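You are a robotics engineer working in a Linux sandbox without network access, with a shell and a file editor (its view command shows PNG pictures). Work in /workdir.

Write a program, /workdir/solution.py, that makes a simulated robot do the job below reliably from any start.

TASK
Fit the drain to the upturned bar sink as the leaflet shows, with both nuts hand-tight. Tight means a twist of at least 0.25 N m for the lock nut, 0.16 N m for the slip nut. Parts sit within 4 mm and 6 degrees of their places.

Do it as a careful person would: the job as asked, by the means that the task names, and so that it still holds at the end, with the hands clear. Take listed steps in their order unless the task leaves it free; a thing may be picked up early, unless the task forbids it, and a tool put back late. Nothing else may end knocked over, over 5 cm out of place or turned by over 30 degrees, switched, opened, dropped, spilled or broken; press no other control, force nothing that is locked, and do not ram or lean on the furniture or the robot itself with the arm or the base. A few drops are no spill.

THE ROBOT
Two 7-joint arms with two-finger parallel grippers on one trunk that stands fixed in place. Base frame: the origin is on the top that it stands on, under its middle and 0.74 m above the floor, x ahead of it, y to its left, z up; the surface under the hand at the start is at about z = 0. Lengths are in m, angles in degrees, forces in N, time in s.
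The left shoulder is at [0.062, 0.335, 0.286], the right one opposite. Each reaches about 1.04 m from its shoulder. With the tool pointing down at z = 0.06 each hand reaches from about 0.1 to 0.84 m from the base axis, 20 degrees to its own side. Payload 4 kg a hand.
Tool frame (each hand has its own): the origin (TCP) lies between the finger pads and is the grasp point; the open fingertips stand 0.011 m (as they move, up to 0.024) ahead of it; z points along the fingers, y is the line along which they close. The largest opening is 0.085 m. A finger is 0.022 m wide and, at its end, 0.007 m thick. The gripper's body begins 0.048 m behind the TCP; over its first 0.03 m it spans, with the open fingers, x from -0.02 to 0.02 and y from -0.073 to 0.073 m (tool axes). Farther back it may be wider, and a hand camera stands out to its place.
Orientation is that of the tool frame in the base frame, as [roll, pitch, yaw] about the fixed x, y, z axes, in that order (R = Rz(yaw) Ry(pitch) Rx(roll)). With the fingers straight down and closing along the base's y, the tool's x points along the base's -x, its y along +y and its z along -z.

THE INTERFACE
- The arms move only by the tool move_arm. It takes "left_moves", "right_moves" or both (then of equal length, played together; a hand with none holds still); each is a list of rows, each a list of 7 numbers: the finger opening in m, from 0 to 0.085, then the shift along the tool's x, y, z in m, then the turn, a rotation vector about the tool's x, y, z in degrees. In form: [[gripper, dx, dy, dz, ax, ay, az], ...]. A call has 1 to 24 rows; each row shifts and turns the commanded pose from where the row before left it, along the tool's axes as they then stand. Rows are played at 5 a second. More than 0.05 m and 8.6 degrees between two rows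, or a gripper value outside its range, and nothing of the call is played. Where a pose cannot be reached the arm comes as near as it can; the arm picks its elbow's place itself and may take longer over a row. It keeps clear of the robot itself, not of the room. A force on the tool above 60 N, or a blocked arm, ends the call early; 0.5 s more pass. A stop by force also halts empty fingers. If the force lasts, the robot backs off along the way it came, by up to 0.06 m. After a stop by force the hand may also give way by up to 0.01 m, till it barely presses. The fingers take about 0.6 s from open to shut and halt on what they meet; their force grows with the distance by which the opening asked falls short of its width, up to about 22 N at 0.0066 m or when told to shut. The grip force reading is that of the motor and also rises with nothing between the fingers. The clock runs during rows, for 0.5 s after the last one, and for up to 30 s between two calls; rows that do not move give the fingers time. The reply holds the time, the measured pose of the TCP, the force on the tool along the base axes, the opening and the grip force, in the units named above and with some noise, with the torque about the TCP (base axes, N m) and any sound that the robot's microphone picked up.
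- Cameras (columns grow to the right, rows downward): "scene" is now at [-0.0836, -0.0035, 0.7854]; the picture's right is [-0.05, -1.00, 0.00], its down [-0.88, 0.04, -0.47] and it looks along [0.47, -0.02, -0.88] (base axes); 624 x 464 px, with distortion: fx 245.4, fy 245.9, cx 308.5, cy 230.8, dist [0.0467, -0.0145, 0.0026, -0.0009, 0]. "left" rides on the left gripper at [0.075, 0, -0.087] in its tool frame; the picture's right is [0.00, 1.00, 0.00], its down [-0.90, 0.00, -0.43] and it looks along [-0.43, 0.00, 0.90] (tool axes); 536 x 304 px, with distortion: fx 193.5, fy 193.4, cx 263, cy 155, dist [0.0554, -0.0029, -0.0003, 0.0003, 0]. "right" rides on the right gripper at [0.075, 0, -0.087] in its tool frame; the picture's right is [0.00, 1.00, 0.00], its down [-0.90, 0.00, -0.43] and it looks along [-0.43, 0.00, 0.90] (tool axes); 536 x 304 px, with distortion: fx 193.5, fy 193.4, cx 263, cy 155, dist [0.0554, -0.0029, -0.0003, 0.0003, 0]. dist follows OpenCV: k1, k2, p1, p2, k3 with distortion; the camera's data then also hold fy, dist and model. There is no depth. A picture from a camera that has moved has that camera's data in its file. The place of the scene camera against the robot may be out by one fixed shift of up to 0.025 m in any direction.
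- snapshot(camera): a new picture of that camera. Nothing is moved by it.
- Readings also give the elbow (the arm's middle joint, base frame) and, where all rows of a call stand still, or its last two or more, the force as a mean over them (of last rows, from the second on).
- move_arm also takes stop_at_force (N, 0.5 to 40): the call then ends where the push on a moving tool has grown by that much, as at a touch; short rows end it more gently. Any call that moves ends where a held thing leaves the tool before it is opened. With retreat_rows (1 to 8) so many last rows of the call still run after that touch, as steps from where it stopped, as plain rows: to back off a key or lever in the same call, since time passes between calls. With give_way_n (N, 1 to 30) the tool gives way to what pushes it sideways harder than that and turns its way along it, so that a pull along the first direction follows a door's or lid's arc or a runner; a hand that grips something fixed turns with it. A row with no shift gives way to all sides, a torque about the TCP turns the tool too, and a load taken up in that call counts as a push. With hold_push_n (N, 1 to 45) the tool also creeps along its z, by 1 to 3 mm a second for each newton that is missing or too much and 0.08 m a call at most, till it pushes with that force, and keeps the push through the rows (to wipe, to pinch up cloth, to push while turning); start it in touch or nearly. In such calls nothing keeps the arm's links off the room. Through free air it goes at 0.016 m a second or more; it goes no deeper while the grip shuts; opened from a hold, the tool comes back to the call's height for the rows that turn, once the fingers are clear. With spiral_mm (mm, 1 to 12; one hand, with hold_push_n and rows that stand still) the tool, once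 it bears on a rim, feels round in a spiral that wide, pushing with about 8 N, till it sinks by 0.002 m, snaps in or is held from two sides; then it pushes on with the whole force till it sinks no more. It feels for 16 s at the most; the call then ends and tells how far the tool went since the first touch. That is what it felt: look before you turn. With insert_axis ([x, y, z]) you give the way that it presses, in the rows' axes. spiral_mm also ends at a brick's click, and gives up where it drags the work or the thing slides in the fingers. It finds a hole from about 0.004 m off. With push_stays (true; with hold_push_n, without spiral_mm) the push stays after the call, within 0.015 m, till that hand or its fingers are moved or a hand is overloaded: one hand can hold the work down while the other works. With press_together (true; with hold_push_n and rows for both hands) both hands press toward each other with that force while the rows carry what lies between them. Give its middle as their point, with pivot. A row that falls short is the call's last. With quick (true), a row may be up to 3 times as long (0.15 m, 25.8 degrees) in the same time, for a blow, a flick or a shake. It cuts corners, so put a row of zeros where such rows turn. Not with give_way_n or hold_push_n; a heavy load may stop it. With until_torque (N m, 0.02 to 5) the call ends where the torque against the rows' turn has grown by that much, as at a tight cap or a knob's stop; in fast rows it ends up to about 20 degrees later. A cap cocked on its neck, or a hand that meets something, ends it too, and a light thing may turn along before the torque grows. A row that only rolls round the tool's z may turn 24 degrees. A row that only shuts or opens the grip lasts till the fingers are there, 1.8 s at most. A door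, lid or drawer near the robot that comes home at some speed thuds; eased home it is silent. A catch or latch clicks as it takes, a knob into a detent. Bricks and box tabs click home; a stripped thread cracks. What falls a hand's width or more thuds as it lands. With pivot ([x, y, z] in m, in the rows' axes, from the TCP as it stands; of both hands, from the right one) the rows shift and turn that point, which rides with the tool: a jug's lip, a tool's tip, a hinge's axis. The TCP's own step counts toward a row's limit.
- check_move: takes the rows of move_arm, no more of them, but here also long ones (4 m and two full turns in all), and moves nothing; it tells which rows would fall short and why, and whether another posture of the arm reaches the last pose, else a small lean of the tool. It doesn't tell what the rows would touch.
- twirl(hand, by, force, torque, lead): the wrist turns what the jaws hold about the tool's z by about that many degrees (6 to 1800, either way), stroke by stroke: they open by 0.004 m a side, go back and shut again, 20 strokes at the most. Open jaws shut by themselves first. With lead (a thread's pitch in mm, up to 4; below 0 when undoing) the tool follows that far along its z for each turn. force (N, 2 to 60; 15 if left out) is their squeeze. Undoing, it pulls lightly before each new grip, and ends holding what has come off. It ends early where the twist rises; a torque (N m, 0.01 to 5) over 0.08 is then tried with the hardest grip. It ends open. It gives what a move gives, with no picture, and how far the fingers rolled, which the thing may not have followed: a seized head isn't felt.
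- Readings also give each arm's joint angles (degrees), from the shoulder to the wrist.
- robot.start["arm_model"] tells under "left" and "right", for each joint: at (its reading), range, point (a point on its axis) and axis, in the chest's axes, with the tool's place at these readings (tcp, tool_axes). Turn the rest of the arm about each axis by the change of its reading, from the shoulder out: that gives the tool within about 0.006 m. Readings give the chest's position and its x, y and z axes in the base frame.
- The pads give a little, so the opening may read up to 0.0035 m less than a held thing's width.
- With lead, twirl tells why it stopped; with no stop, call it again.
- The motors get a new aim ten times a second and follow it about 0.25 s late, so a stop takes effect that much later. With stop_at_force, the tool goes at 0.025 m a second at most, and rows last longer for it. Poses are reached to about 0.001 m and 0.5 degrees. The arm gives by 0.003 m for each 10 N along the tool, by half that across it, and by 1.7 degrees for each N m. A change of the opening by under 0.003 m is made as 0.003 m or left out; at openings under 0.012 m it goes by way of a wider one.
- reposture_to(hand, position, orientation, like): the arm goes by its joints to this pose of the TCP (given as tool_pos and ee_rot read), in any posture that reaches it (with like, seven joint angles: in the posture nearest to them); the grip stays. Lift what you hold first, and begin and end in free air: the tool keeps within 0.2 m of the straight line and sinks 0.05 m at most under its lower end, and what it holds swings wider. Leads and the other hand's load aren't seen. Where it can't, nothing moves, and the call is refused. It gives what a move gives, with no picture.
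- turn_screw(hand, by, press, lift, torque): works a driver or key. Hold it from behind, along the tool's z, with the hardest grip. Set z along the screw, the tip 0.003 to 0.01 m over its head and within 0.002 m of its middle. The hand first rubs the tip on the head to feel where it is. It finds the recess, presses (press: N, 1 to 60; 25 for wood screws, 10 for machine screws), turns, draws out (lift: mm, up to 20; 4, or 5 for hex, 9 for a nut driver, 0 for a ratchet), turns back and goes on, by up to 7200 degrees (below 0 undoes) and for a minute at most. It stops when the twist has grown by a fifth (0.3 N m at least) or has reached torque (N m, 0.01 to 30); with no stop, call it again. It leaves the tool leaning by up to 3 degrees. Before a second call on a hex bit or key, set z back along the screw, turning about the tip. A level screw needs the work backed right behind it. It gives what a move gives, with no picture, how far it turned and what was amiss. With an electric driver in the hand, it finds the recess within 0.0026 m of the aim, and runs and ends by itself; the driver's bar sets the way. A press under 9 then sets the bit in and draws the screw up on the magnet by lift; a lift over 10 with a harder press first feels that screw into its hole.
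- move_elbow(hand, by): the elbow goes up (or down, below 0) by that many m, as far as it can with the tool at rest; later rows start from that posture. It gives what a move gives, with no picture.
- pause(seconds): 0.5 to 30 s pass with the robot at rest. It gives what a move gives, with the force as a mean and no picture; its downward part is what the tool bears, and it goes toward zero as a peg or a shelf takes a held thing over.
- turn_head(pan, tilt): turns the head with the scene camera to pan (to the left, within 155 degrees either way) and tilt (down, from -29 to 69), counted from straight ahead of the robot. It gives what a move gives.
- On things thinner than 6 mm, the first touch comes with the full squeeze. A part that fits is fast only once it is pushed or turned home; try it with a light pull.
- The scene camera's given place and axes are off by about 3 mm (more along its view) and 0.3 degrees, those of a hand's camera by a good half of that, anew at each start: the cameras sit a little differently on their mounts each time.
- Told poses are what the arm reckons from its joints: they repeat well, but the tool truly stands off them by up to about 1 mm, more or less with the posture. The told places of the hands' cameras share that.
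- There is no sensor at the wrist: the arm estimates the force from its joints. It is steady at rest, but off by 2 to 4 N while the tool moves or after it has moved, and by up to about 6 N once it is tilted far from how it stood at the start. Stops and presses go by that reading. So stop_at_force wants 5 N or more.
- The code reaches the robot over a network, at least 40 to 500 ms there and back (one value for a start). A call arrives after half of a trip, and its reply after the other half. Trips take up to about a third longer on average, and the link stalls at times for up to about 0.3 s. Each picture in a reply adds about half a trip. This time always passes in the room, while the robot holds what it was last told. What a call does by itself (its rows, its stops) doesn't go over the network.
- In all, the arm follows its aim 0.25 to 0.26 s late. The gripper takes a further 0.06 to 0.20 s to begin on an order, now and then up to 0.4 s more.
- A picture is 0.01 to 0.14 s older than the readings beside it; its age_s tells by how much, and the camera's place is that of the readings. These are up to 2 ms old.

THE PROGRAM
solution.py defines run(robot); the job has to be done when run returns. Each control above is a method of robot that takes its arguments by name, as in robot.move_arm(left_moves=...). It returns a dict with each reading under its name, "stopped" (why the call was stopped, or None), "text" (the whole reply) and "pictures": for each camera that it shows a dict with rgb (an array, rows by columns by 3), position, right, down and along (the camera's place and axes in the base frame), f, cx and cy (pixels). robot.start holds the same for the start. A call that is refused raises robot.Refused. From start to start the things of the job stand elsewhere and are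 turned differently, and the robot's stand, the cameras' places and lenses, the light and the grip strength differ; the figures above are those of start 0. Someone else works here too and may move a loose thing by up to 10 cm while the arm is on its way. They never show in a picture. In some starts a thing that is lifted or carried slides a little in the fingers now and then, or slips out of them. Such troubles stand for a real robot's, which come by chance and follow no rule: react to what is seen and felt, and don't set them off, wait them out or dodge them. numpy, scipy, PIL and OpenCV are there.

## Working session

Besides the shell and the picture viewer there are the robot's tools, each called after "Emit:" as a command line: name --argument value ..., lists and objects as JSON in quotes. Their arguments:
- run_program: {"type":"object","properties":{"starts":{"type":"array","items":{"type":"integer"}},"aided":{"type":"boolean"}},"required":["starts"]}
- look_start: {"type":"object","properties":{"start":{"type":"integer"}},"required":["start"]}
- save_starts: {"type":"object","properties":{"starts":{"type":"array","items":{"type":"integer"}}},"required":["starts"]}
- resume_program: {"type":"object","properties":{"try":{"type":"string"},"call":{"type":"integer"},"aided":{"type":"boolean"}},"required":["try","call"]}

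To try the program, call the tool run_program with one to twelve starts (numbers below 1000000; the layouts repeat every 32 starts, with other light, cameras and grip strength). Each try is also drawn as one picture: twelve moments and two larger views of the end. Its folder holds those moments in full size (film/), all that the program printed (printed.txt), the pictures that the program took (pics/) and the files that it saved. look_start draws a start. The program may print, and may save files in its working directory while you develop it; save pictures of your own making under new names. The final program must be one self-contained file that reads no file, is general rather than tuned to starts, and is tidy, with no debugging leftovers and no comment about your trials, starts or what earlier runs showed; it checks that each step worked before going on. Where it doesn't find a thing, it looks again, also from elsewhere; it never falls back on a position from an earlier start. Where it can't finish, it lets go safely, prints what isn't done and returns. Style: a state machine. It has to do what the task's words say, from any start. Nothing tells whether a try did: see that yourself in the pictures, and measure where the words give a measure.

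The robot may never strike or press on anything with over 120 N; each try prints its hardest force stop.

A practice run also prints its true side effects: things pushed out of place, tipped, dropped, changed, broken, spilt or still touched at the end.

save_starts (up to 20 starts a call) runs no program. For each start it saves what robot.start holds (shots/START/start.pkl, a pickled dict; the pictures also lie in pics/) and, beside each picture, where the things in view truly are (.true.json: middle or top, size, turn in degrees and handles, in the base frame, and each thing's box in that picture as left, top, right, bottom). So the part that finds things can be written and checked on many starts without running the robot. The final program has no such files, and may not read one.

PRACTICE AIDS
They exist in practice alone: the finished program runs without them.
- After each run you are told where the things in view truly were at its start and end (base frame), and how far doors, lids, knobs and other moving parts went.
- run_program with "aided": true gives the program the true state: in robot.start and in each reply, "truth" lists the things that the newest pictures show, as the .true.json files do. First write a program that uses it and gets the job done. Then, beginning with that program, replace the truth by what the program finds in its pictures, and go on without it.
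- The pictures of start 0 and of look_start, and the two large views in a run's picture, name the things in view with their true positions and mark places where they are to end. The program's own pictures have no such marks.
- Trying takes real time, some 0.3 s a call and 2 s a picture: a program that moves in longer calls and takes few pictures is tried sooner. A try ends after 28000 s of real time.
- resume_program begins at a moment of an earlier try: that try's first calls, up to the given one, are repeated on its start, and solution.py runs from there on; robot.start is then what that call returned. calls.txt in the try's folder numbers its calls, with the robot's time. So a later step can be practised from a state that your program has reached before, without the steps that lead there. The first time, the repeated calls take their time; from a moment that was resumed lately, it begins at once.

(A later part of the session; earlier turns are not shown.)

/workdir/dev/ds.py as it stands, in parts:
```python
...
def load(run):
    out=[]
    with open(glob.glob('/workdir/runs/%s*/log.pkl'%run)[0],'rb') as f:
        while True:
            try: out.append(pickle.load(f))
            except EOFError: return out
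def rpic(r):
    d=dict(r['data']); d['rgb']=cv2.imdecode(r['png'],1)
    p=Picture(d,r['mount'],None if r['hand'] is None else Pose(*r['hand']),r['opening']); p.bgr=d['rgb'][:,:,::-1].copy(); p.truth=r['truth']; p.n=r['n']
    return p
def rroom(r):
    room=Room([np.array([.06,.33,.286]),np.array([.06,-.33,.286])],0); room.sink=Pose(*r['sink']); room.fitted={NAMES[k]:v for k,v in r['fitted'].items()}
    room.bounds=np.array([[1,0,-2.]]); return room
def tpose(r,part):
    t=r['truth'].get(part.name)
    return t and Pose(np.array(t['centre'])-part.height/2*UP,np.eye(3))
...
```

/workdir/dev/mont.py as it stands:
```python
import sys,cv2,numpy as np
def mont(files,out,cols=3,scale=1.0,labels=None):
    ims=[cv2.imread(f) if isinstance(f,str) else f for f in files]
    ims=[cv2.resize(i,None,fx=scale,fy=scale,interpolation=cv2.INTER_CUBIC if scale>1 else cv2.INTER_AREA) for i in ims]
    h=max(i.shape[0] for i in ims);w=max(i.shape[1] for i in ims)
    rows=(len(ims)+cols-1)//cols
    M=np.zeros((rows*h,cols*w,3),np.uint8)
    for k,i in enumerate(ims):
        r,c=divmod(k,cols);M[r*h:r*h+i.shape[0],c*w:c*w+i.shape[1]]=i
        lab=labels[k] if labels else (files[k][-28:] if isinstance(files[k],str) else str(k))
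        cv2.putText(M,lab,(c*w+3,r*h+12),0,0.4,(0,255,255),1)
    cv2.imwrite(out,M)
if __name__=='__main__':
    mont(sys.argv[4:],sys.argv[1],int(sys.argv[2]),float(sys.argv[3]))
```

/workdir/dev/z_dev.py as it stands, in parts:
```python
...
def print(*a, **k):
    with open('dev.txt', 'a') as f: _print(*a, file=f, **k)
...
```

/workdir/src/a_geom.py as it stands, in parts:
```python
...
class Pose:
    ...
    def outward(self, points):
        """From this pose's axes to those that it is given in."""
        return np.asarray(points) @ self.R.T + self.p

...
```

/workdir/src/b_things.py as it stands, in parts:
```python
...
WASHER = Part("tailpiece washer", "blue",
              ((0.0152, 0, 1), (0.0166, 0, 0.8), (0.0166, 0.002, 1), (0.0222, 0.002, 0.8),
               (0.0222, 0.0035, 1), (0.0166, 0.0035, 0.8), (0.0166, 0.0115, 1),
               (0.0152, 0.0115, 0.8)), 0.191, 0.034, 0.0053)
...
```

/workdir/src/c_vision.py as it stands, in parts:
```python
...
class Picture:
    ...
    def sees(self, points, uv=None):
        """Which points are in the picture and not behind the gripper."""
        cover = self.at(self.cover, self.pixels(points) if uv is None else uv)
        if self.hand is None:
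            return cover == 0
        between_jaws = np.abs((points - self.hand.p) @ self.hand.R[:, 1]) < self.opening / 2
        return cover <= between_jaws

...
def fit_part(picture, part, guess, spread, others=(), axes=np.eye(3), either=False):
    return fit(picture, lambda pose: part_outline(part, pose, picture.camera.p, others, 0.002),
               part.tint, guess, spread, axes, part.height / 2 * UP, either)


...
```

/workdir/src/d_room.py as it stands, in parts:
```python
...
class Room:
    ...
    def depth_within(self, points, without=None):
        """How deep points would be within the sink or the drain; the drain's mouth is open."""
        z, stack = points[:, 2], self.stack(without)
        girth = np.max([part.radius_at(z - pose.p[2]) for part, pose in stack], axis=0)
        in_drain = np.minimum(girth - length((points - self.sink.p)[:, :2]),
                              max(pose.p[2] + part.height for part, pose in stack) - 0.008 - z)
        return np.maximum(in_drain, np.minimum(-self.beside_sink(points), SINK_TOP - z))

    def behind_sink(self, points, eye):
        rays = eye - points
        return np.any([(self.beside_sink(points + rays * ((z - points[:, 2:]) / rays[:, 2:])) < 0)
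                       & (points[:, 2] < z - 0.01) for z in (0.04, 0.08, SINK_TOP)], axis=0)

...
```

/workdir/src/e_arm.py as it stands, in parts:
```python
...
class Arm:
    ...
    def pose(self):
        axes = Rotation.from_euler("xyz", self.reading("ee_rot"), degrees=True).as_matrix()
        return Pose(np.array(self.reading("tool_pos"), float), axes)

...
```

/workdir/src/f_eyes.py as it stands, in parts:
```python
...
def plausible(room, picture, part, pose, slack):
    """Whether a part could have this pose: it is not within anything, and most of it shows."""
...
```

```bash
cd /workdir; cat dev/z_dev.py dev/drops.py dev/resume.py dev/x6.py dev/x5.py dev/x3.py dev/ds.py dev/fake.py dev/build.sh dev/show.sh dev/ev.sh dev/ed.py
```

```text
# ======== development harness
import pickle, time, traceback
_print = print
def print(*a, **k):
    with open('dev.txt', 'a') as f: _print(*a, file=f, **k)
DEV = dict(truth={}, n=0, job=None, log=[], state='')
_call = Link.call
def call(self, control, **a):
    r = _call(self, control, **a)
    DEV['n'] += 1
    if control == 'snapshot':
        DEV['truth'] = {t['name'].replace('flanged ', ''): t for t in r.get('truth', [])}
    elif control != 'check_move':
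        ex = [l for l in r['text'].split('\n') if not l.startswith(('clock','left_','right_','chest','head pan','taken','left joints','right joints'))]
        if ex: print('     >>', DEV['n'], control, [e[:110] for e in ex])
    elif 'fall short' in r['text']:
        print('     >> check', r['text'][-150:].replace('\n', ' '))
    return r
Link.call = call
_pinit = Picture.__init__
def pinit(self, data, mount, hand=None, opening=None):
    _pinit(self, data, mount, hand, opening)
    job = DEV['job']; self.truth = DEV['truth']
    ok, jpg = cv2.imencode('.png', data['rgb'])
    d = {k: v for k, v in data.items() if k != 'rgb'}
    rec = dict(n=DEV['n'], state=DEV['state'], data=d, png=jpg, mount=mount, hand=None if hand is None else (hand.p, hand.R), opening=opening, truth=self.truth,
               part=job.undone[0].name if job.undone else None, arm=job.arm.name, load=bool(job.arm.load), held=None if job.arm.held is None else (job.arm.held.p, job.arm.held.R),
               sink=None if job.room.sink is None else (job.room.sink.p, job.room.sink.R), fitted={p.name: z for p, z in job.room.fitted.items()})
    with open('log.pkl', 'ab') as f: pickle.dump(rec, f)
Picture.__init__ = pinit
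def mm(v): return np.round(np.asarray(v) * 1000, 1).tolist()
def err(part, pose, picture):
    t = picture.truth.get(part.name)
    s = 'at %s tilt %.0f' % (mm(pose.p), angle_between(pose.axis, UP))
    if t: s += ' err %s (true tilt %s)' % (mm(pose.outward(part.height / 2 * UP) - t['centre']), t['tilt'])
    return s
def hook(name, show):
    f = globals()[name]
    def g(*a, **k):
        r = f(*a, **k); s = show(r, *a, **k)
        if s: print('   ', DEV['n'], name, s)
        return r
    globals()[name] = g
def _sink(r, room, picture, held=()):
    t = picture.truth.get('bar sink')
    return '%s %s yaw %.1f' % (r, mm(room.sink.p[:2]) if room.sink else None, bearing(room.sink.R[:, 0]) if room.sink else 0) + (' err %s' % mm(room.sink.p[:2] - t['centre'][:2]) if t and r else '')
hook('locate_sink', _sink)
hook('calibrate', lambda r, room, v: '%d views %s %s sink %s' % (len(v), mm(r[:3]), np.round(r[3:], 2), mm(room.sink.p[:2])))
def _best(r, room, picture, part, near=None, reach=0, effort=1, shun=(), witness=None):
    m, pose = r; mine = part is DEV['job'].part
    t = picture.truth.get(part.name)
    good = pose is not None and t and length(pose.outward(part.height / 2 * UP) - t['centre']) < (0.01 if picture.hand is not None else 0.04)
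    if not mine and (m < (0.6 if picture.hand is not None else 0.4) or good or not picture.truth): return
    return '%s e%d %.2f %s' % (part.name + ' W' * bool(witness), effort, m, err(part, pose, picture) if pose else (t and (t['centre'], t['tilt'])))
hook('best_match', _best)
_again = Job.look_again
def again(self, picture, sure, enough):
    m, p = fit_resting(self.room, picture, self.part, self.room.loose[self.part])
    print('   ', DEV['n'], 'again %.2f' % m, err(self.part, p, picture))
    return _again(self, picture, sure, enough)
Job.look_again = again
def _held(r, picture, part, held):
    pose = picture.hand.carrying(r)
    return 'kept ' + err(part, pose, picture) if r is held else 'SLIDE %s %.1f  %s' % (mm(r.p - held.p), angle_between(r.axis, held.axis), err(part, pose, picture))
hook('fit_held', _held)
def _seat(r, room, picture, part):
    t = picture.truth.get(part.name)
    return '%s %s' % (part.name, r and '%s tilt %.0f' % (mm(r.p - room.on_outlet(part.seat).p), angle_between(r.axis, UP))) + (' true %s %s tilt %s yaw %s' % (t['centre'], t['foot_top_z'], t['tilt'], t['yaw']) if t else '')
hook('fit_seated', _seat)
def method(cls, name, show):
    f = getattr(cls, name)
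    def g(self, *a, **k):
        r = f(self, *a, **k); print('   ', DEV['n'], self.name, name, show(self, r, *a, **k)); return r
    setattr(cls, name, g)
method(Arm, 'travel', lambda s, r, *a, **k: '%s yaw %.0f lean %.0f q %s' % (np.round(r.p, 3), wrap(r.yaw), r.lean, np.round(s.reading('joint angles')).astype(int).tolist()))
method(Arm, 'feel_toward', lambda s, r, goal, *a, **k: '%s left %s F %s' % (r, mm(goal.p - s.pose.p), s.reading('wrist_force')) + (' foot %.4f' % s.pose.outward(s.held.p)[2] if s.load else ''))
method(Arm, 'grasp', lambda s, r, *a: 'opening %.4f force %s held %s slant %.0f' % (s.opening, s.reading('grasp_force'), mm(s.held.p), s.slant))
method(Arm, 'stroke', lambda s, r, *a: '%.0f %s opening %.4f Mz %s F %s q %s' % (r[0], r[1], s.opening, s.reading('moment')[2], s.reading('wrist_force'), np.round(s.joints[4:]).astype(int).tolist()))
def state(name):
    f = getattr(Job, name)
    def g(self):
        DEV['state'] = name
        print('== %s [%s] call %d t=%.0f' % (name, self.undone[0].name if self.undone else '', DEV['n'], self.link.readings['clock']))
        return f(self)
    setattr(Job, name, g)
for n in 'survey find pick set_aside place check fetch press_ring tighten_lock_nut tighten_slip_nut confirm recover finish give_up'.split():
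    if hasattr(Job, n): state(n)
def run(robot):
    job = DEV['job'] = Job(robot)
    try:
        if 'dev_main' in globals(): dev_main(job)
        else: job.run()
    except Exception:
        print(traceback.format_exc()[-1500:]); _print(traceback.format_exc()[-600:])
    _print(*[l[:90] for l in open('dev.txt').read().split('\n') if l.startswith(('Setback', 'The ', 'Not done', 'RES'))][-14:], sep='\n')
ALL = {}
def true_gaps(arm, pose):
    corners = gripper_blocks(arm.jaws_width())
    if arm.load: corners += [arm.held.outward(circle(r, z)) for r, z, _ in arm.load.profile[1::2]]
    balls = np.vstack([np.pad(np.vstack(corners), ((0, 0), (0, 1))), HAND_BALLS])
    w = pose.outward(-WRIST * UP); e = arm.elbows(w)
    P = np.vstack([pose.outward(balls[:, :3]), np.linspace(e, w, 5)]); r = np.append(balls[:, 3], [0.045] * 5)
    out = {}
    for name, t in ALL.items():
        q = (P - t['centre']) @ turn(t['yaw'] * UP); h = np.array(t['size']) / 2
        if name == 'drain leaflet':
            d = np.stack([np.abs(q[:, 0]) - h[0], (np.abs(q[:, 1]) - h[1] * (1 - P[:, 2] / 0.265)) * 0.94, P[:, 2] - 0.265], 1)
        elif name == 'sink clip carton' or (name in ('tailpiece', 'lock shell') and DEV['job'].undone and name != DEV['job'].part.name and name not in [p.name for p in DEV['job'].room.fitted] and t['centre'][2] < 0.06):
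            d = np.abs(q) - h
        else: continue
        out[name] = np.min(length(np.maximum(d, 0)) - r)
    return out
_follow = Arm.follow
def follow(self, poses, *a, **k):
    ALL.update(DEV['truth']); worst = {}
    for a0, b0 in zip([self.aim] + poses, poses):
        for s in (0.5, 1):
            for name, g in true_gaps(self, a0.toward(b0, s)).items():
                if g < worst.get(name, (0.02 if name[0] in 'ds' else 0.006,))[0]: worst[name] = (round(g, 3), np.round(b0.p, 3).tolist())
    if worst: print('   ## NEAR', DEV['n'], self.name, DEV['state'], worst)
    return _follow(self, poses, *a, **k)
Arm.follow = follow
import random
RNG = random.Random()
_c2 = Link.call
def dropcall(self, control, **a):
    job = DEV['job']; arm = job.arm if job else None
    key = arm and arm.name + '_moves'
    if control == 'move_arm' and arm.load and DEV['state'] == 'place' and DROPS.get(arm.load.name, 0) > 0 and key in a and 'stop_at_force' not in a:
        rows = a[key]
        if RNG.random() < len(rows) / 16 or length((arm.pose.p - job.room.sink.p)[:2]) < 0.07:
            k = RNG.randrange(len(rows)); DROPS[arm.load.name] -= 1
            rows = [list(r) for r in rows[:k + 2]]
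            for r in rows[k:]: r[0] = min(arm.opening + 0.008, WIDEST)
            _c2(self, control, **{key: rows})
            print('   ## DROP', arm.load.name, 'from', np.round(arm.pose.p, 3)); arm.aim = arm.pose
            return _c2(self, control, **{key: [[0.0] * 7]})
    return _c2(self, control, **a)
Link.call = dropcall
def skip_to(job, part):
    for p in PARTS[:PARTS.index(part)]:
        job.room.fitted[p] = TIGHT_SEAT.get(p, p.seat); job.tight.add(p); job.room.loose.pop(p, None); job.room.lifted.add(p)
_J = Job.__init__
def _jinit(self, robot):
    if 'arm_model' not in robot.start:
        s = pickle.load(open('/workdir/shots/0/start.pkl', 'rb'))
        r = robot.pause(seconds=0.5)
        for k, v in r.items(): robot.start[k] = v
        for k in ('arm_model', 'head pan, tilt', 'chest position'): robot.start.setdefault(k, s[k])
    _J(self, robot)
    for arm in self.arms: arm.jaws = min(arm.opening, WIDEST)
Job.__init__ = _jinit
DROPS = {'tailpiece washer': 2, 'tailpiece': 2, 'slip nut': 3}
MOST_STEPS = 120
def dev_main(job):
    RNG.seed(int(1e4 * job.link.readings['left_tool_pos'][0]) + 2)
    skip_to(job, WASHER)
    Job.tighten_slip_nut = lambda s: s.finish
    job.run()
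DROPS = {'tailpiece': 4, 'slip nut': 4}
MOST_STEPS = 120
def dev_main(job):
    RNG.seed(int(1e4 * job.link.readings['left_tool_pos'][0]) + 2)
    skip_to(job, TAILPIECE)
    Job.tighten_slip_nut = lambda s: s.finish
    job.run()
RNG = random.Random()
DROPS = {'rubber gasket': 1, 'friction ring': 5}
def dev_main(job):
    RNG.seed(int(1e4 * job.link.readings['left_tool_pos'][0]))
    _n = Job.next_step
    Job.next_step = lambda s: s.finish if s.part is SHELL else _n(s)
    job.run()
import sys,glob,json,re,os,time,cv2,numpy as np
sys.path.insert(0,'/workdir/dev')
from mont import mont
src=''.join(open(f).read() for f in sorted(glob.glob('/workdir/src/[a-z]_*.py')))
exec(compile(src,'sol','exec'))
A0=np.column_stack([[0,1,0],[-0.9026,0,-0.4307],[-0.4307,0,0.9026]])
NAMES={p.name:p for p in PARTS}; NAMES['flanged tailpiece']=TAILPIECE
def pic(f,opening=0.085,mount=np.zeros(6)):
    d=json.load(open(f.replace('.png','.json'))); d['rgb']=cv2.imread(f)[:,:,::-1].copy()
    hand=None
    if 'scene' not in f:
        R=np.column_stack([d[k] for k in('right','down','along')])@A0.T
        hand=Pose(np.array(d['position'])-R@CAMERA,R)
    p=Picture(d,mount,hand,opening); p.bgr=d['rgb'][:,:,::-1].copy(); p.f=f
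    return p
def truth(k):
    T={}
    for c in('scene','left','right'):
        for t in json.load(open('/workdir/shots/%d/pics/000_%s.true.json'%(k%32,c)))['things']: T[t['name']]=t
    return T
def draw(p,items,s=4,half=60,centre=None,mask=True):
    im=cv2.resize(p.bgr,None,fx=s,fy=s,interpolation=cv2.INTER_CUBIC)
    if mask:
        for c in cv2.findContours(cv2.resize((p.cover==0).astype(np.uint8),None,fx=s,fy=s,interpolation=0),cv2.RETR_LIST,cv2.CHAIN_APPROX_NONE)[0]: cv2.polylines(im,[c],True,(255,255,0),1)
    U=[]
    for o,pose in items:
        uv,n=p.trace(o,pose);U.append(uv)
        for a,b in zip((uv+.5)*s-.5,n):
            cv2.circle(im,tuple(int(v*16) for v in a),14,(0,255,0),-1,cv2.LINE_AA,4)
    if centre is None:
        U=np.vstack(U);centre=(U.min(0)+U.max(0))/2
    if half is None: return im
    return cv2.getRectSubPix(im,(int(2*half*s),int(2*half*s)),tuple(float(v) for v in np.array(centre)*s))
import pickle
def load(run):
    out=[]
    with open(glob.glob('/workdir/runs/%s*/log.pkl'%run)[0],'rb') as f:
        while True:
            try: out.append(pickle.load(f))
            except EOFError: return out
def rpic(r):
    d=dict(r['data']); d['rgb']=cv2.imdecode(r['png'],1)
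    p=Picture(d,r['mount'],None if r['hand'] is None else Pose(*r['hand']),r['opening']); p.bgr=d['rgb'][:,:,::-1].copy(); p.truth=r['truth']; p.n=r['n']
    return p
def rroom(r):
    room=Room([np.array([.06,.33,.286]),np.array([.06,-.33,.286])],0); room.sink=Pose(*r['sink']); room.fitted={NAMES[k]:v for k,v in r['fitted'].items()}
    room.bounds=np.array([[1,0,-2.]]); return room
def tpose(r,part):
    t=r['truth'].get(part.name)
    return t and Pose(np.array(t['centre'])-part.height/2*UP,np.eye(3))
def crop(p,point,half=50,s=4):
    return draw(p,[],s,half,p.pixels(np.array(point)),False)

def checked(run,r):
    if r['state'] not in('check','confirm') or r['hand'] is None: return None
    if int(run[:3])>=23 and r['state']=='check' and r['fitted']: return NAMES[list(r['fitted'])[-1]]
    return r['part'] and NAMES[r['part']]
RUNS=sorted(os.path.basename(os.path.dirname(f)) for f in glob.glob('/workdir/runs/*/log.pkl'))
from ds import *
S0=pickle.load(open('/workdir/shots/0/start.pkl','rb'))
class FR:
    class Refused(Exception): pass
    def __init__(s): s.start=dict(S0)
def setarm(job,name,p,yaw,lean,q=None):
    arm=job.arms[HANDS.index(name)]; R=attitude(yaw,lean); rd=job.link.readings
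    rd[name+'_tool_pos']=list(p); rd[name+'_ee_rot']=Rotation.from_matrix(R).as_euler('xyz',degrees=True).tolist()
    arm.aim=arm.pose; rd[name+'_elbow']=arm.elbows(arm.aim.outward(-WRIST*UP)).tolist()
    if q is not None: rd[name+'_joint angles']=q
    return arm
def replay(run,upto):
    job=Job(FR()); room=job.room; L=[r for r in load(run) if r['n']<=upto]
    r=L[-1]; room.sink=Pose(*r['sink']); room.fitted={NAMES[k]:v for k,v in r['fitted'].items()}
    T={}
    for r in L: T.update(r['truth'])
    for p in PARTS:
        if p not in room.fitted and p.name in T: room.loose[p]=Pose(np.array(T[p.name]['centre'])-p.height/2*UP,np.eye(3))
    for r in L:
        if r['state'] in('survey','find','pick','check'): room.note(rpic(r))
    return job,T
def freemap(room,paths=(),s=4):
    ims=[]
    for k in range(len(room.free)):
        im=np.dstack([np.where(room.leeway[k]>0,255,0)]*3).astype(np.uint8); im[room.inside(room.cells)<0]=(120,60,60)
        im=cv2.resize(im[::-1,::-1],None,fx=s,fy=s,interpolation=0)
        for path,c in paths:
            for p in path:
                i,j=(p[:2]-room.CORNER)/room.CELL
                cv2.circle(im,(int((159.5-j)*s),int((127.5-i)*s)),2,c,-1)
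        ims.append(im)
    return ims
#!/bin/bash
# build.sh final | dev [extra files]
cd /workdir
if [ "$1" = final ]; then cat src/[a-z]_*.py > solution.py; else shift; cat src/[a-z]_*.py dev/z_dev.py "$@" > solution.py; fi
python3 -c "import ast;ast.parse(open('solution.py').read())" && wc -l solution.py
#!/bin/bash
# show.sh run [from-line-pattern]
grep -v -E "\['stops so far[^']*'\]" /workdir/runs/$1*/dev.txt | sed -e "s/'stops so far[^']*', //" | awk '/>> check/{c++; if(c>2) next} !/>> check/{c=0} {print}' | cut -c1-${W:-170}
#!/bin/bash
# ev.sh run : the notable events of a run
for d in /workdir/runs/$1*; do echo "--- $(basename $d)"; f=$d/dev.txt; [ -f $f ] || f=$d/printed.txt
sed -e "s/'stops so far[^']*', //" $f | grep -E "Setback|not in its|nowhere|does not|DROP|NEAR|Traceback|Error|limit|blocked|heard|fell short|feel_toward True left \[[^]]*, -?[0-9]{2,}\.[0-9]\]|Not done|== (set_aside|press_ring)" | grep -v "heard: thud', 'stopped" | cut -c1-${W:-140} | head -${N:-30}; done
def sub(f,old,new,count=1):
    f='/workdir/src/'+f; s=open(f).read(); assert old in s,(f,old); open(f,'w').write(s.replace(old,new,count))
def between(f,a,b,new):
    f='/workdir/src/'+f; s=open(f).read(); i=s.index(a); j=s.index(b,i) if b else len(s); open(f,'w').write(s[:i]+new+s[j:])
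```

```bash
cd /workdir; W=170 dev/show.sh 041_start29 | sed -n 1,260p
```

```text
== survey [tailpiece washer] call 0 t=520
    1 locate_sink True [370.6, -44.3] yaw 90.0 err [10.6, -14.3]
    5 right travel [ 0.237 -0.507  0.38 ] yaw -45 lean 0 q [-39, -9, 5, 101, 1, 88, -1]
    6 best_match tailpiece washer e1 0.97 at [429.7, -410.1, 0.0] tilt 0 err [14.7, -23.1, -0.2] (true tilt 180)
    6 best_match tailpiece washer e1 0.97 at [429.5, -410.0, 0.0] tilt 0 err [14.5, -23.0, -0.2] (true tilt 180)
== find [tailpiece washer] call 6 t=529
    11 right travel [ 0.393 -0.062  0.257] yaw -37 lean 0 q [31, 19, -11, 93, 4, 68, -80]
    12 locate_sink True [361.8, -28.7] yaw 89.9 err [1.8, 1.3]
    16 right travel [ 0.335 -0.04   0.256] yaw 23 lean 25 q [46, 3, -11, 120, 23, 39, -50]
    17 locate_sink True [361.5, -26.7] yaw 89.9 err [1.5, 3.3]
    21 right travel [ 0.368 -0.055  0.256] yaw 103 lean 25 q [20, 13, -5, 107, -28, 57, 93]
    22 locate_sink True [361.0, -26.6] yaw 89.9 err [1.0, 3.4]
    22 calibrate 3 views [-0.1, 0.5, 3.2] [-0.02  0.03  0.  ] sink [360.9, -27.7]
    26 right travel [ 0.465 -0.445  0.175] yaw -45 lean 0 q [-4, 24, 16, 103, -8, 54, -21]
    27 best_match tailpiece washer e3 0.97 at [417.3, -385.7, 11.5] tilt 180 err [2.3, 1.3, -0.2] (true tilt 180)
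== fetch [tailpiece washer] call 27 t=573
== pick [tailpiece washer] call 27 t=573
    33 right travel [ 0.417 -0.465  0.06 ] yaw 90 lean 60 q [-55, 63, -11, 86, -28, 81, 153]
    34 again 0.98 at [416.1, -386.7, 11.5] tilt 180 err [1.1, 0.3, -0.2] (true tilt 180)
    36 right feel_toward False left [0.3, -0.6, -0.2] F [-0.2, -0.1, -1.2]
    38 again 0.92 at [415.8, -386.5, 11.5] tilt 180 err [0.8, 0.5, -0.2] (true tilt 180)
    39 right grasp opening 0.0429 force 34.5 held [-3.0, 0.0, 17.8] slant -120
== set_aside [tailpiece washer] call 41 t=597
     >> 43 move_arm ['stopped in row 7 (right hand): the held thing left the tool; the commanded pose is now the measured one']
Setback: the tailpiece washer slipped out of the jaws.
== recover [tailpiece washer] call 43 t=600
== find [tailpiece washer] call 46 t=602
    50 right travel [ 0.55  -0.435  0.181] yaw 60 lean 10 q [-12, 31, 10, 90, -17, 59, 89]
    51 best_match tailpiece washer e3 0.98 at [499.5, -442.0, 11.5] tilt 180
== fetch [tailpiece washer] call 51 t=607
== pick [tailpiece washer] call 51 t=607
    55 right travel [ 0.431 -0.482  0.06 ] yaw 30 lean 60 q [-103, 77, -56, 129, -30, 6, 134]
    56 again 0.97 at [497.7, -443.3, 11.5] tilt 180
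    58 right feel_toward False left [-0.6, -0.3, 0.2] F [1.1, -2.0, -0.5]
    60 again 0.95 at [498.1, -442.6, 11.5] tilt 180
    61 right grasp opening 0.0440 force 34.6 held [-2.5, 0.0, 17.4] slant -120
== set_aside [tailpiece washer] call 63 t=627
     >> 66 move_arm ['stopped in row 7 (right hand): the held thing left the tool; the commanded pose is now the measured one']
Setback: the tailpiece washer slipped out of the jaws.
== recover [tailpiece washer] call 66 t=634
== find [tailpiece washer] call 69 t=636
    72 right travel [ 0.502 -0.419  0.175] yaw 60 lean 0 q [-10, 27, 2, 97, -1, 56, 72]
    73 best_match tailpiece washer e3 0.95 at [437.9, -523.3, 11.5] tilt 180 err [0.9, 1.7, -0.2] (true tilt 180)
== fetch [tailpiece washer] call 73 t=640
== pick [tailpiece washer] call 73 t=640
    79 right travel [ 0.362 -0.544  0.06 ] yaw 15 lean 60 q [-122, 79, -57, 134, -43, 2, 150]
    80 again 0.96 at [436.3, -524.2, 11.5] tilt 180 err [-0.7, 0.8, -0.2] (true tilt 180)
    82 right feel_toward False left [-0.2, 0.1, -0.5] F [1.4, -0.3, -2.4]
    84 again 0.93 at [436.5, -524.1, 11.5] tilt 180 err [-0.5, 0.9, -0.3] (true tilt 180)
    85 right grasp opening 0.0429 force 34.5 held [-2.3, 0.0, 17.7] slant -120
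== set_aside [tailpiece washer] call 87 t=662
    92 right travel [ 0.455 -0.502  0.072] yaw 30 lean -50 q [0, 62, 10, 71, 20, 89, 30]
   ## NEAR 92 right set_aside {'sink clip carton': (np.float64(0.001), [0.455, -0.502, 0.031])}
    93 right feel_toward False left [-0.1, 0.0, 0.6] F [-0.5, -0.4, -2.6] foot 0.0205
   ## NEAR 93 right set_aside {'sink clip carton': (np.float64(0.001), [0.455, -0.502, 0.031])}
== find [tailpiece washer] call 95 t=679
    98 right travel [ 0.486 -0.485  0.175] yaw 30 lean 0 q [-22, 27, -2, 97, 1, 56, 49]
    99 best_match tailpiece washer e3 0.97 at [454.9, -496.7, 0.0] tilt 0 err [0.9, 1.3, -0.2] (true tilt 0)
== fetch [tailpiece washer] call 99 t=684
== pick [tailpiece washer] call 99 t=684
    102 right travel [ 0.455 -0.497  0.104] yaw 30 lean -0 q [-25, 31, -2, 107, 2, 42, 52]
    103 again 0.97 at [454.3, -497.4, 0.0] tilt 0 err [0.3, 0.6, -0.2] (true tilt 0)
    106 right feel_toward False left [-0.6, 0.3, 0.8] F [-0.7, -0.4, -2.0]
    109 again 0.88 at [454.5, -497.8, 0.0] tilt 0 err [0.5, 0.2, -0.2] (true tilt 0)
    110 right grasp opening 0.0344 force 34.7 held [0.3, 0.0, 27.9] slant 0
== place [tailpiece washer] call 112 t=701
     >> 114 move_arm ['heard: thud']
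   ## DROP tailpiece washer from [ 0.448 -0.152  0.249]
Setback: the tailpiece washer slipped out of the jaws.
== recover [tailpiece washer] call 115 t=707
== find [tailpiece washer] call 116 t=709
    119 right travel [ 0.491 -0.126  0.368] yaw 30 lean 0 q [21, 23, -7, 66, 3, 91, 3]
    120 locate_sink True [360.4, -27.2] yaw 90.2 err [0.4, 2.8]
    120 best_match tailpiece washer e3 0.71 at [454.1, -165.7, 5.1] tilt 18 err [1.9, 3.2, 1.6] (true tilt 0)
== fetch [tailpiece washer] call 120 t=712
== pick [tailpiece washer] call 120 t=712
    123 right travel [ 0.488 -0.176  0.103] yaw -74 lean -15 q [19, 45, 13, 84, -21, 72, -74]
    124 again 0.98 at [454.8, -165.7, 1.5] tilt 2 err [1.0, 3.2, -1.7] (true tilt 0)
== pick [tailpiece washer] call 124 t=721
    129 right travel [ 0.462 -0.186  0.104] yaw 105 lean 17 q [-10, 36, -26, 105, -3, 43, 96]
    130 again 0.88 at [454.7, -168.6, 1.5] tilt 2 err [0.9, 0.3, -1.7] (true tilt 0)
    132 right feel_toward False left [-0.1, -0.3, 0.3] F [2.0, -0.9, -2.4]
    134 again 0.00 at [454.7, -168.6, 1.5] tilt 2 err [0.9, 0.3, -1.7] (true tilt 0)
    134 best_match tailpiece washer W e3 0.00 ([0.454, -0.169, 0.009], 0)
== find [tailpiece washer] call 135 t=752
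    139 right travel [ 0.503 -0.182  0.175] yaw -15 lean 0 q [28, 29, 14, 94, -8, 58, -26]
    140 best_match tailpiece washer e3 0.91 at [455.5, -167.4, 3.4] tilt 5 err [1.7, 2.1, 0.1] (true tilt 0)
== fetch [tailpiece washer] call 140 t=759
== pick [tailpiece washer] call 140 t=759
    144 right travel [ 0.467 -0.19   0.105] yaw -75 lean -20 q [10, 35, 7, 103, -29, 53, -60]
    145 again 0.96 at [456.2, -167.4, 3.4] tilt 5 err [2.4, 2.0, 0.1] (true tilt 0)
    147 right feel_toward False left [0.3, 0.6, 0.1] F [-0.2, 0.9, -1.0]
    149 again 0.91 at [456.0, -167.9, 3.4] tilt 5 err [2.3, 1.6, 0.1] (true tilt 0)
    150 right grasp opening 0.0344 force 34.1 held [11.9, 0.0, 28.8] slant -24
== place [tailpiece washer] call 152 t=782
     >> 154 move_arm ['heard: thud']
   ## DROP tailpiece washer from [ 0.462 -0.142  0.371]
Setback: the tailpiece washer slipped out of the jaws.
== recover [tailpiece washer] call 155 t=788
== find [tailpiece washer] call 156 t=789
    159 right travel [ 0.487 -0.186  0.368] yaw -60 lean 0 q [24, 19, 8, 73, -2, 89, -76]
    160 locate_sink True [361.8, -28.0] yaw 90.0 err [1.8, 2.0]
    160 best_match tailpiece washer e3 0.96 at [461.9, -166.1, 0.0] tilt 0 err [0.9, 2.9, -3.2] (true tilt 0)
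== fetch [tailpiece washer] call 160 t=792
== pick [tailpiece washer] call 160 t=792
    163 right travel [ 0.47  -0.197  0.099] yaw -75 lean -24 q [3, 36, 2, 106, -33, 50, -52]
    164 again 0.97 at [462.2, -163.9, 0.0] tilt 0 err [1.2, 5.1, -3.2] (true tilt 0)
    166 right feel_toward False left [0.1, 0.3, 0.4] F [-0.6, -0.8, -1.8]
    168 again 0.95 at [461.1, -162.4, 0.0] tilt 0 err [0.1, 6.6, -3.2] (true tilt 0)
Setback: the jaws did not close on the tailpiece washer.
== recover [tailpiece washer] call 169 t=806
== find [tailpiece washer] call 172 t=809
    175 right travel [ 0.486 -0.206  0.175] yaw -60 lean 0 q [26, 26, 14, 98, -7, 56, -69]
    176 best_match tailpiece washer e3 0.98 at [463.4, -165.5, 0.0] tilt 0 err [1.4, 2.5, -3.2] (true tilt 0)
== fetch [tailpiece washer] call 176 t=812
== pick [tailpiece washer] call 176 t=812
    179 right travel [ 0.472 -0.196  0.099] yaw -75 lean -24 q [5, 36, 4, 105, -34, 51, -52]
    180 again 0.98 at [463.7, -163.9, 0.0] tilt 0 err [1.7, 4.1, -3.2] (true tilt 0)
    182 right feel_toward False left [-0.3, 0.2, -0.2] F [-0.6, -1.7, 0.2]
    184 again 0.95 at [462.8, -162.4, 0.0] tilt 0 err [0.8, 5.6, -3.2] (true tilt 0)
Setback: the jaws did not close on the tailpiece washer.
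== recover [tailpiece washer] call 185 t=827
== find [tailpiece washer] call 188 t=830
    191 right travel [ 0.488 -0.206  0.175] yaw -60 lean 0 q [27, 27, 15, 99, -8, 56, -68]
    192 best_match tailpiece washer e3 0.92 at [463.5, -167.0, 4.0] tilt 4 err [1.9, 2.1, 0.7] (true tilt 0)
== fetch [tailpiece washer] call 192 t=834
== pick [tailpiece washer] call 192 t=834
    198 right travel [ 0.475 -0.184  0.106] yaw 105 lean 16 q [0, 36, -12, 100, -12, 50, 102]
    199 again 0.98 at [462.9, -168.2, 4.0] tilt 4 err [1.3, 0.9, 0.7] (true tilt 0)
    201 right feel_toward False left [0.3, 0.3, 0.2] F [1.6, -0.1, -2.2]
    203 again 0.00 at [462.9, -168.2, 4.0] tilt 4 err [1.3, 0.9, 0.7] (true tilt 0)
    203 best_match tailpiece washer W e3 0.00 ([0.462, -0.169, 0.009], 0)
== find [tailpiece washer] call 204 t=870
    209 right travel [ 0.511 -0.181  0.175] yaw -15 lean 0 q [28, 30, 16, 93, -9, 59, -25]
    210 best_match tailpiece washer e3 0.00 ([0.462, -0.169, 0.009], 0)
    216 right travel [ 0.185 -0.547  0.38 ] yaw -60 lean 0 q [-53, -9, 6, 101, 1, 88, -1]
    217 best_match tailpiece washer e1 0.30 at [383.5, -844.5, -0.0] tilt 0 err [-78.5, -675.5, -3.3] (true tilt 0)
    219 best_match tailpiece washer e2 0.30 at [444.3, -857.2, 0.0] tilt 0 err [-17.7, -688.2, -3.2] (true tilt 0)
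    221 best_match tailpiece washer e2 0.32 at [781.3, -857.3, 0.0] tilt 0 err [319.3, -688.3, -3.2] (true tilt 0)
    223 best_match tailpiece washer e2 0.00 ([0.462, -0.169, 0.009], 0)
    228 right travel [ 0.397 -0.063  0.302] yaw -45 lean 0 q [27, 18, -16, 86, 5, 76, -88]
    229 locate_sink True [360.8, -27.8] yaw 90.0 err [0.8, 2.2]
    229 best_match tailpiece washer e3 0.00 ([0.462, -0.169, 0.009], 0)
    232 right travel [ 0.485 -0.26   0.175] yaw -45 lean 0 q [3, 25, -9, 101, 5, 54, -59]
    233 best_match tailpiece washer e3 0.17 at [495.0, -189.5, 37.3] tilt 65 err [29.4, -16.8, 30.7] (true tilt 0)
    236 right travel [ 0.66  -0.26   0.175] yaw -45 lean 0 q [3, 47, -8, 61, 6, 73, -55]
    237 best_match tailpiece washer e3 0.58 at [494.9, -185.5, 42.1] tilt 115 err [37.4, -19.0, 30.7] (true tilt 0)
    241 right travel [ 0.31  -0.26   0.175] yaw -45 lean 0 q [4, 5, -12, 129, 2, 45, -63]
    242 best_match tailpiece washer e3 0.17 at [441.1, -204.4, 37.3] tilt 65 err [-16.5, -32.7, 30.7] (true tilt 0)
    246 right travel [ 0.638 -0.063  0.181] yaw -45 lean 10 q [26, 49, -7, 56, 15, 74, -80]
    247 best_match tailpiece washer e3 0.37 at [493.6, -155.4, 42.1] tilt 115 err [36.8, 14.0, 30.7] (true tilt 0)
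    250 right travel [ 0.463 -0.413  0.181] yaw -45 lean 10 q [-13, 18, -7, 112, 12, 43, -47]
    251 best_match tailpiece washer e3 0.00 ([0.462, -0.169, 0.009], 0)
    254 right travel [ 0.605 -0.38   0.179] yaw -45 lean 25 q [6, 29, 1, 98, 29, 40, -71]
    255 best_match tailpiece washer e3 0.00 ([0.462, -0.169, 0.009], 0)
    259 left travel [0.145 0.477 0.38 ] yaw 60 lean 0 q [-49, -20, 6, 109, 2, 92, -5]
    264 right travel [0.463 0.138 0.181] yaw 45 lean 10 q [44, 41, -11, 72, 10, 58, -11]
    265 best_match tailpiece washer e3 0.00 ([0.462, -0.169, 0.009], 0)
    269 right travel [ 0.31  -0.365  0.175] yaw 45 lean 0 q [-14, 4, -6, 131, 0, 45, 52]
    270 best_match tailpiece washer e3 0.00 ([0.462, -0.169, 0.009], 0)
    273 right travel [ 0.277 -0.455  0.38 ] yaw -30 lean 0 q [-27, -9, 3, 101, 0, 88, 0]
    278 left travel [ 0.371 -0.001  0.256] yaw -110 lean 25 q [24, 19, -8, 99, -25, 59, 91]
    279 locate_sink True [361.1, -30.8] yaw 89.8 err [1.1, -0.8]
    282 left travel [ 0.351 -0.004  0.256] yaw -70 lean 25 q [37, 8, -3, 114, -20, 38, 43]
    283 locate_sink True [361.8, -30.3] yaw 90.1 err [1.8, -0.3]
    287 left travel [ 0.333 -0.035  0.256] yaw 10 lean 25 q [73, 19, 5, 99, 27, 60, -92]
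    288 locate_sink True [362.5, -27.3] yaw 89.7 err [2.5, 2.7]
    288 calibrate 3 views [0.9, 1.5, 2.3] [-0.07 -0.   -0.  ] sink [360.6, -28.7]
    293 left travel [0.625 0.075 0.175] yaw -90 lean 0 q [19, 49, -12, 56, 9, 76, 61]
    294 best_match tailpiece washer e3 0.00 ([0.462, -0.169, 0.009], 0)
    298 left travel [0.323 0.138 0.175] yaw 15 lean 0 q [38, 13, 2, 120, -1, 48, -50]
    299 best_match tailpiece washer e3 0.00 ([0.462, -0.169, 0.009], 0)
    303 right travel [ 0.265 -0.685  0.38 ] yaw -60 lean 0 q [-57, 13, 4, 78, -1, 89, 1]
    307 left travel [ 0.15  -0.225  0.175] yaw 0 lean 0 q [78, 41, -6, 72, 4, 67, -84]
    308 best_match tailpiece washer e3 0.00 ([0.462, -0.169, 0.009], 0)
    311 left travel [ 0.15  -0.05   0.175] yaw 0 lean 0 q [71, 20, -7, 108, 3, 51, -80]
    312 best_match tailpiece washer e3 0.00 ([0.462, -0.169, 0.009], 0)
    317 left travel [0.301 0.395 0.38 ] yaw 15 lean 0 q [-10, -9, 4, 101, 1, 88, -1]
    322 right travel [ 0.475 -0.618  0.175] yaw -60 lean 0 q [-41, 34, -9, 85, 6, 61, -30]
    323 best_match tailpiece washer e3 0.31 at [407.3, -781.4, 37.3] tilt 65 err [-54.7, -617.7, 30.7] (true tilt 0)
    327 right travel [ 0.14  -0.469  0.238] yaw -60 lean 0 q [-64, -17, -2, 133, -1, 63, 2]
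    328 best_match tailpiece washer e3 0.00 ([0.462, -0.169, 0.009], 0)
    332 right travel [ 0.634 -0.591  0.181] yaw -60 lean 10 q [-26, 44, -8, 65, 14, 64, -46]
    333 best_match tailpiece washer e3 0.06 at [591.5, -775.5, 37.3] tilt 65 err [129.5, -611.8, 30.7] (true tilt 0)
    337 right travel [ 0.284 -0.591  0.181] yaw -60 lean 10 q [-56, 9, -10, 124, 6, 37, -18]
    338 best_match tailpiece washer e3 0.27 at [236.8, -786.5, 30.7] tilt 40 err [-225.2, -621.2, 26.1] (true tilt 0)
    341 left travel [0.456 0.436 0.38 ] yaw 15 lean 0 q [-10, 13, 6, 78, -1, 89, 1]
    348 right travel [0.15  0.125 0.175] yaw 0 lean 0 q [71, 29, -11, 94, 7, 57, -85]
    349 best_match tailpiece washer e3 0.00 ([0.462, -0.169, 0.009], 0)
    352 left travel [0.145 0.477 0.38 ] yaw 60 lean 0 q [-33, -22, 15, 109, 6, 92, -13]
    355 right travel [0.425 0.286 0.179] yaw 30 lean 25 q [62, 48, -8, 62, 26, 52, -49]
    356 best_match tailpiece washer e3 0.00 ([0.462, -0.169, 0.009], 0)
    361 right travel [ 0.277 -0.455  0.38 ] yaw -30 lean 0 q [-13, -9, 14, 101, 2, 88, -3]
    365 left travel [0.612 0.277 0.379] yaw 60 lean 25 q [16, 28, -5, 61, 27, 86, -81]
    366 best_match tailpiece washer e3 0.00 ([0.462, -0.169, 0.009], 0)
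    370 left travel [0.31  0.335 0.175] yaw 45 lean 0 q [-8, 4, -7, 131, 0, 45, -44]
    371 best_match tailpiece washer e3 0.00 ([0.462, -0.169, 0.009], 0)
    374 left travel [0.301 0.395 0.38 ] yaw 15 lean 0 q [-12, -9, 3, 101, 0, 88, 0]
    378 right travel [ 0.143 -0.6    0.175] yaw -30 lean 0 q [-58, 8, 16, 127, -3, 46, 47]
    379 best_match tailpiece washer e3 0.00 ([0.462, -0.169, 0.009], 0)
    384 right travel [ 0.475 -0.707  0.175] yaw 60 lean 0 q [-43, 40, 0, 73, 0, 67, 102]
    385 best_match tailpiece washer e3 0.22 at [632.4, -794.3, 12.7] tilt 40 err [170.4, -629.0, 8.1] (true tilt 0)
    389 right travel [ 0.237 -0.507  0.38 ] yaw -45 lean 0 q [-32, -9, 11, 102, 2, 88, -3]
    396 left travel [0.157 0.243 0.238] yaw -45 lean 0 q [30, -22, -7, 136, -3, 66, 9]
    397 best_match tailpiece washer e3 0.00 ([0.462, -0.169, 0.009], 0)
    403 left travel [0.301 0.395 0.38 ] yaw 15 lean 0 q [-2, -9, 11, 101, 2, 88, -2]
    408 right travel [ 0.618 -0.722  0.179] yaw -75 lean 25 q [-23, 45, 9, 68, 15, 51, -55]
    409 best_match tailpiece washer e3 0.30 at [775.5, -833.9, 12.7] tilt 40 err [317.2, -664.9, 8.1] (true tilt 0)
    415 right travel [ 0.3   -0.707  0.175] yaw 60 lean 0 q [-64, 27, -10, 98, 5, 56, 113]
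    416 best_match tailpiece washer e3 0.21 at [472.7, -803.4, 19.3] tilt 65 err [15.2, -637.0, 12.7] (true tilt 0)
    419 right travel [ 0.185 -0.547  0.38 ] yaw -60 lean 0 q [-58, -9, 2, 101, 0, 88, 0]
    422 left travel [0.436 0.45  0.179] yaw 60 lean 25 q [7, 14, 10, 124, 35, 33, -86]
    423 best_match tailpiece washer e3 0.00 ([0.462, -0.169, 0.009], 0)
    426 left travel [0.288 0.488 0.181] yaw 45 lean 10 q [-35, 0, -2, 134, 3, 35, -15]
    427 best_match tailpiece washer e3 0.00 ([0.462, -0.169, 0.009], 0)
    430 left travel [0.277 0.455 0.38 ] yaw 30 lean 0 q [-36, -9, -4, 101, 0, 88, 1]
    433 right travel [ 0.114 -0.725  0.179] yaw -120 lean 25 q [-63, 13, 5, 125, 38, 31, -83]
    434 best_match tailpiece washer e3 0.19 at [212.6, -798.6, 19.3] tilt 65 err [-249.3, -634.8, 12.7] (true tilt 0)
    437 right travel [ 0.185 -0.547  0.38 ] yaw -60 lean 0 q [-59, -9, 1, 101, 0, 88, 0]
    440 left travel [0.143 0.5   0.175] yaw 30 lean 0 q [-44, -5, 19, 140, 3, 45, 31]
    441 best_match tailpiece washer e3 0.00 ([0.462, -0.169, 0.009], 0)
The tailpiece washer is nowhere to be seen.
== check [tailpiece washer] call 441 t=1397
    445 left travel [ 0.397 -0.007  0.296] yaw 30 lean -12 q [27, 28, -18, 74, -4, 82, -72]
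    446 locate_sink True [360.6, -28.6] yaw 89.9 err [0.6, 1.4]
    446 fit_seated tailpiece washer None true [0.462, -0.169, 0.009] [0.003, 0.015] tilt 0 yaw 176.0
    446 best_match tailpiece washer e3 0.00 ([0.462, -0.169, 0.009], 0)
The tailpiece washer is not in its place.
== find [tailpiece washer] call 446 t=1411
    450 left travel [ 0.476 -0.182  0.181] yaw -45 lean 10 q [46, 47, -12, 60, 11, 64, -12]
    451 best_match tailpiece washer e3 0.98 at [461.6, -167.4, 0.0] tilt 0 err [-0.4, 1.6, -3.2] (true tilt 0)
== fetch [tailpiece washer] call 451 t=1423
== pick [tailpiece washer] call 451 t=1423
    455 left travel [0.301 0.395 0.38 ] yaw 15 lean 0 q [-5, -9, 8, 101, 2, 88, -2]
    460 right travel [ 0.47  -0.198  0.099] yaw -75 lean -24 q [-6, 36, -11, 105, -23, 46, -61]
    461 again 0.97 at [463.2, -164.1, 0.0] tilt 0 err [1.2, 4.9, -3.2] (true tilt 0)
    463 right feel_toward False left [0.4, -0.4, 0.5] F [0.6, -1.7, -2.3]
    465 again 0.97 at [462.2, -162.6, 0.0] tilt 0 err [0.2, 6.4, -3.2] (true tilt 0)
Setback: the jaws did not close on the tailpiece washer.
== recover [tailpiece washer] call 466 t=1451
== find [tailpiece washer] call 469 t=1454
    472 right travel [ 0.487 -0.206  0.175] yaw -60 lean 0 q [16, 26, 1, 98, -1, 55, -75]
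    473 best_match tailpiece washer e3 0.95 at [463.9, -165.6, 0.0] tilt 0 err [0.9, 2.4, -3.2] (true tilt 0)
== fetch [tailpiece washer] call 473 t=1458
== pick [tailpiece washer] call 473 t=1458
    479 right travel [ 0.472 -0.196  0.099] yaw 105 lean 24 q [-18, 40, -30, 104, -7, 44, 104]
    480 again 0.98 at [464.1, -168.0, 0.0] tilt 0 err [1.1, -0.0, -3.2] (true tilt 0)
    482 right feel_toward False left [-0.5, -0.1, 0.4] F [1.3, -0.3, -0.2]
    484 again 0.56 at [464.5, -169.3, 0.0] tilt 0 err [1.5, -1.3, -3.2] (true tilt 0)
Setback: the jaws did not close on the tailpiece washer.
== recover [tailpiece washer] call 485 t=1480
== find [tailpiece washer] call 488 t=1483
    492 right travel [ 0.513 -0.182  0.175] yaw -15 lean 0 q [27, 30, 14, 93, -8, 58, -26]
    493 best_match tailpiece washer e3 0.94 at [463.8, -165.8, 0.0] tilt 0 err [-0.2, 2.2, -3.2] (true tilt 0)
== fetch [tailpiece washer] call 493 t=1490
== pick [tailpiece washer] call 493 t=1490
    496 right travel [ 0.472 -0.196  0.099] yaw -75 lean -24 q [12, 36, 15, 105, -41, 55, -45]
    497 again 0.97 at [465.5, -163.3, 0.0] tilt 0 err [1.5, 4.7, -3.2] (true tilt 0)
    499 right feel_toward False left [-0.1, -0.7, -0.4] F [-1.1, 0.0, -0.3]
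    502 again 0.96 at [465.0, -161.8, 0.0] tilt 0 err [1.0, 6.2, -3.2] (true tilt 0)
```

```bash
cd /workdir/dev; export OMP_NUM_THREADS=1 OPENBLAS_NUM_THREADS=1; cat > t.py <<'E'
from ds import *
L={r['n']:r for r in load('041_start29')}
ims=[];lab=[]
for n in (120,134,164,168,203,210,229,233,237):
    r=L[n];p=rpic(r);t=r['truth'].get('tailpiece washer')
    ims.append(p.bgr);lab.append(str(n))
    if t:
        room=rroom(r); pose=tpose(r,WASHER)
        pts=pose.outward(WASHER.cloud); eye=p.camera.p
        print(n,t['centre'],'depth',room.depth_within(pts).max().round(4),'sees',p.sees(pts).mean().round(2),'behind',room.behind_sink(pts,eye).mean().round(2),'plaus',plausible(room,p,WASHER,pose,0.005), 'fit', fit_part(p,WASHER,pose,(0.01,0.01,0,0,0,8))[0].round(2))
mont(ims,'m.png',3,1,lab)
print(L[120]['truth']['bar sink'])
E
python3 t.py
```

```text
120 [0.454, -0.169, 0.009] depth 0.0034 sees 1.0 behind 0.04 plaus True fit 0.74
134 [0.454, -0.169, 0.009] depth 0.0025 sees 1.0 behind 1.0 plaus False fit 0.0
164 [0.461, -0.169, 0.009] depth 0.0017 sees 1.0 behind 0.0 plaus True fit 0.97
168 [0.461, -0.169, 0.009] depth 0.0017 sees 1.0 behind 0.0 plaus True fit 0.95
203 [0.462, -0.169, 0.009] depth 0.0015 sees 1.0 behind 1.0 plaus False fit 0.0
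210 [0.462, -0.169, 0.009] depth 0.0015 sees 1.0 behind 0.0 plaus True fit 0.97
229 [0.462, -0.169, 0.009] depth 0.0015 sees 1.0 behind 0.04 plaus True fit 0.82
233 [0.462, -0.169, 0.009] depth 0.0011 sees 1.0 behind 0.0 plaus True fit 0.97
237 [0.462, -0.169, 0.009] depth 0.0011 sees 1.0 behind 0.0 plaus True fit 0.94
{'name': 'bar sink', 'centre': [0.36, -0.03, 0.097], 'size': [0.3, 0.3, 0.193], 'yaw': -90.0, 'tilt': 0, 'foot_top_z': [0.0, 0.193]}
```

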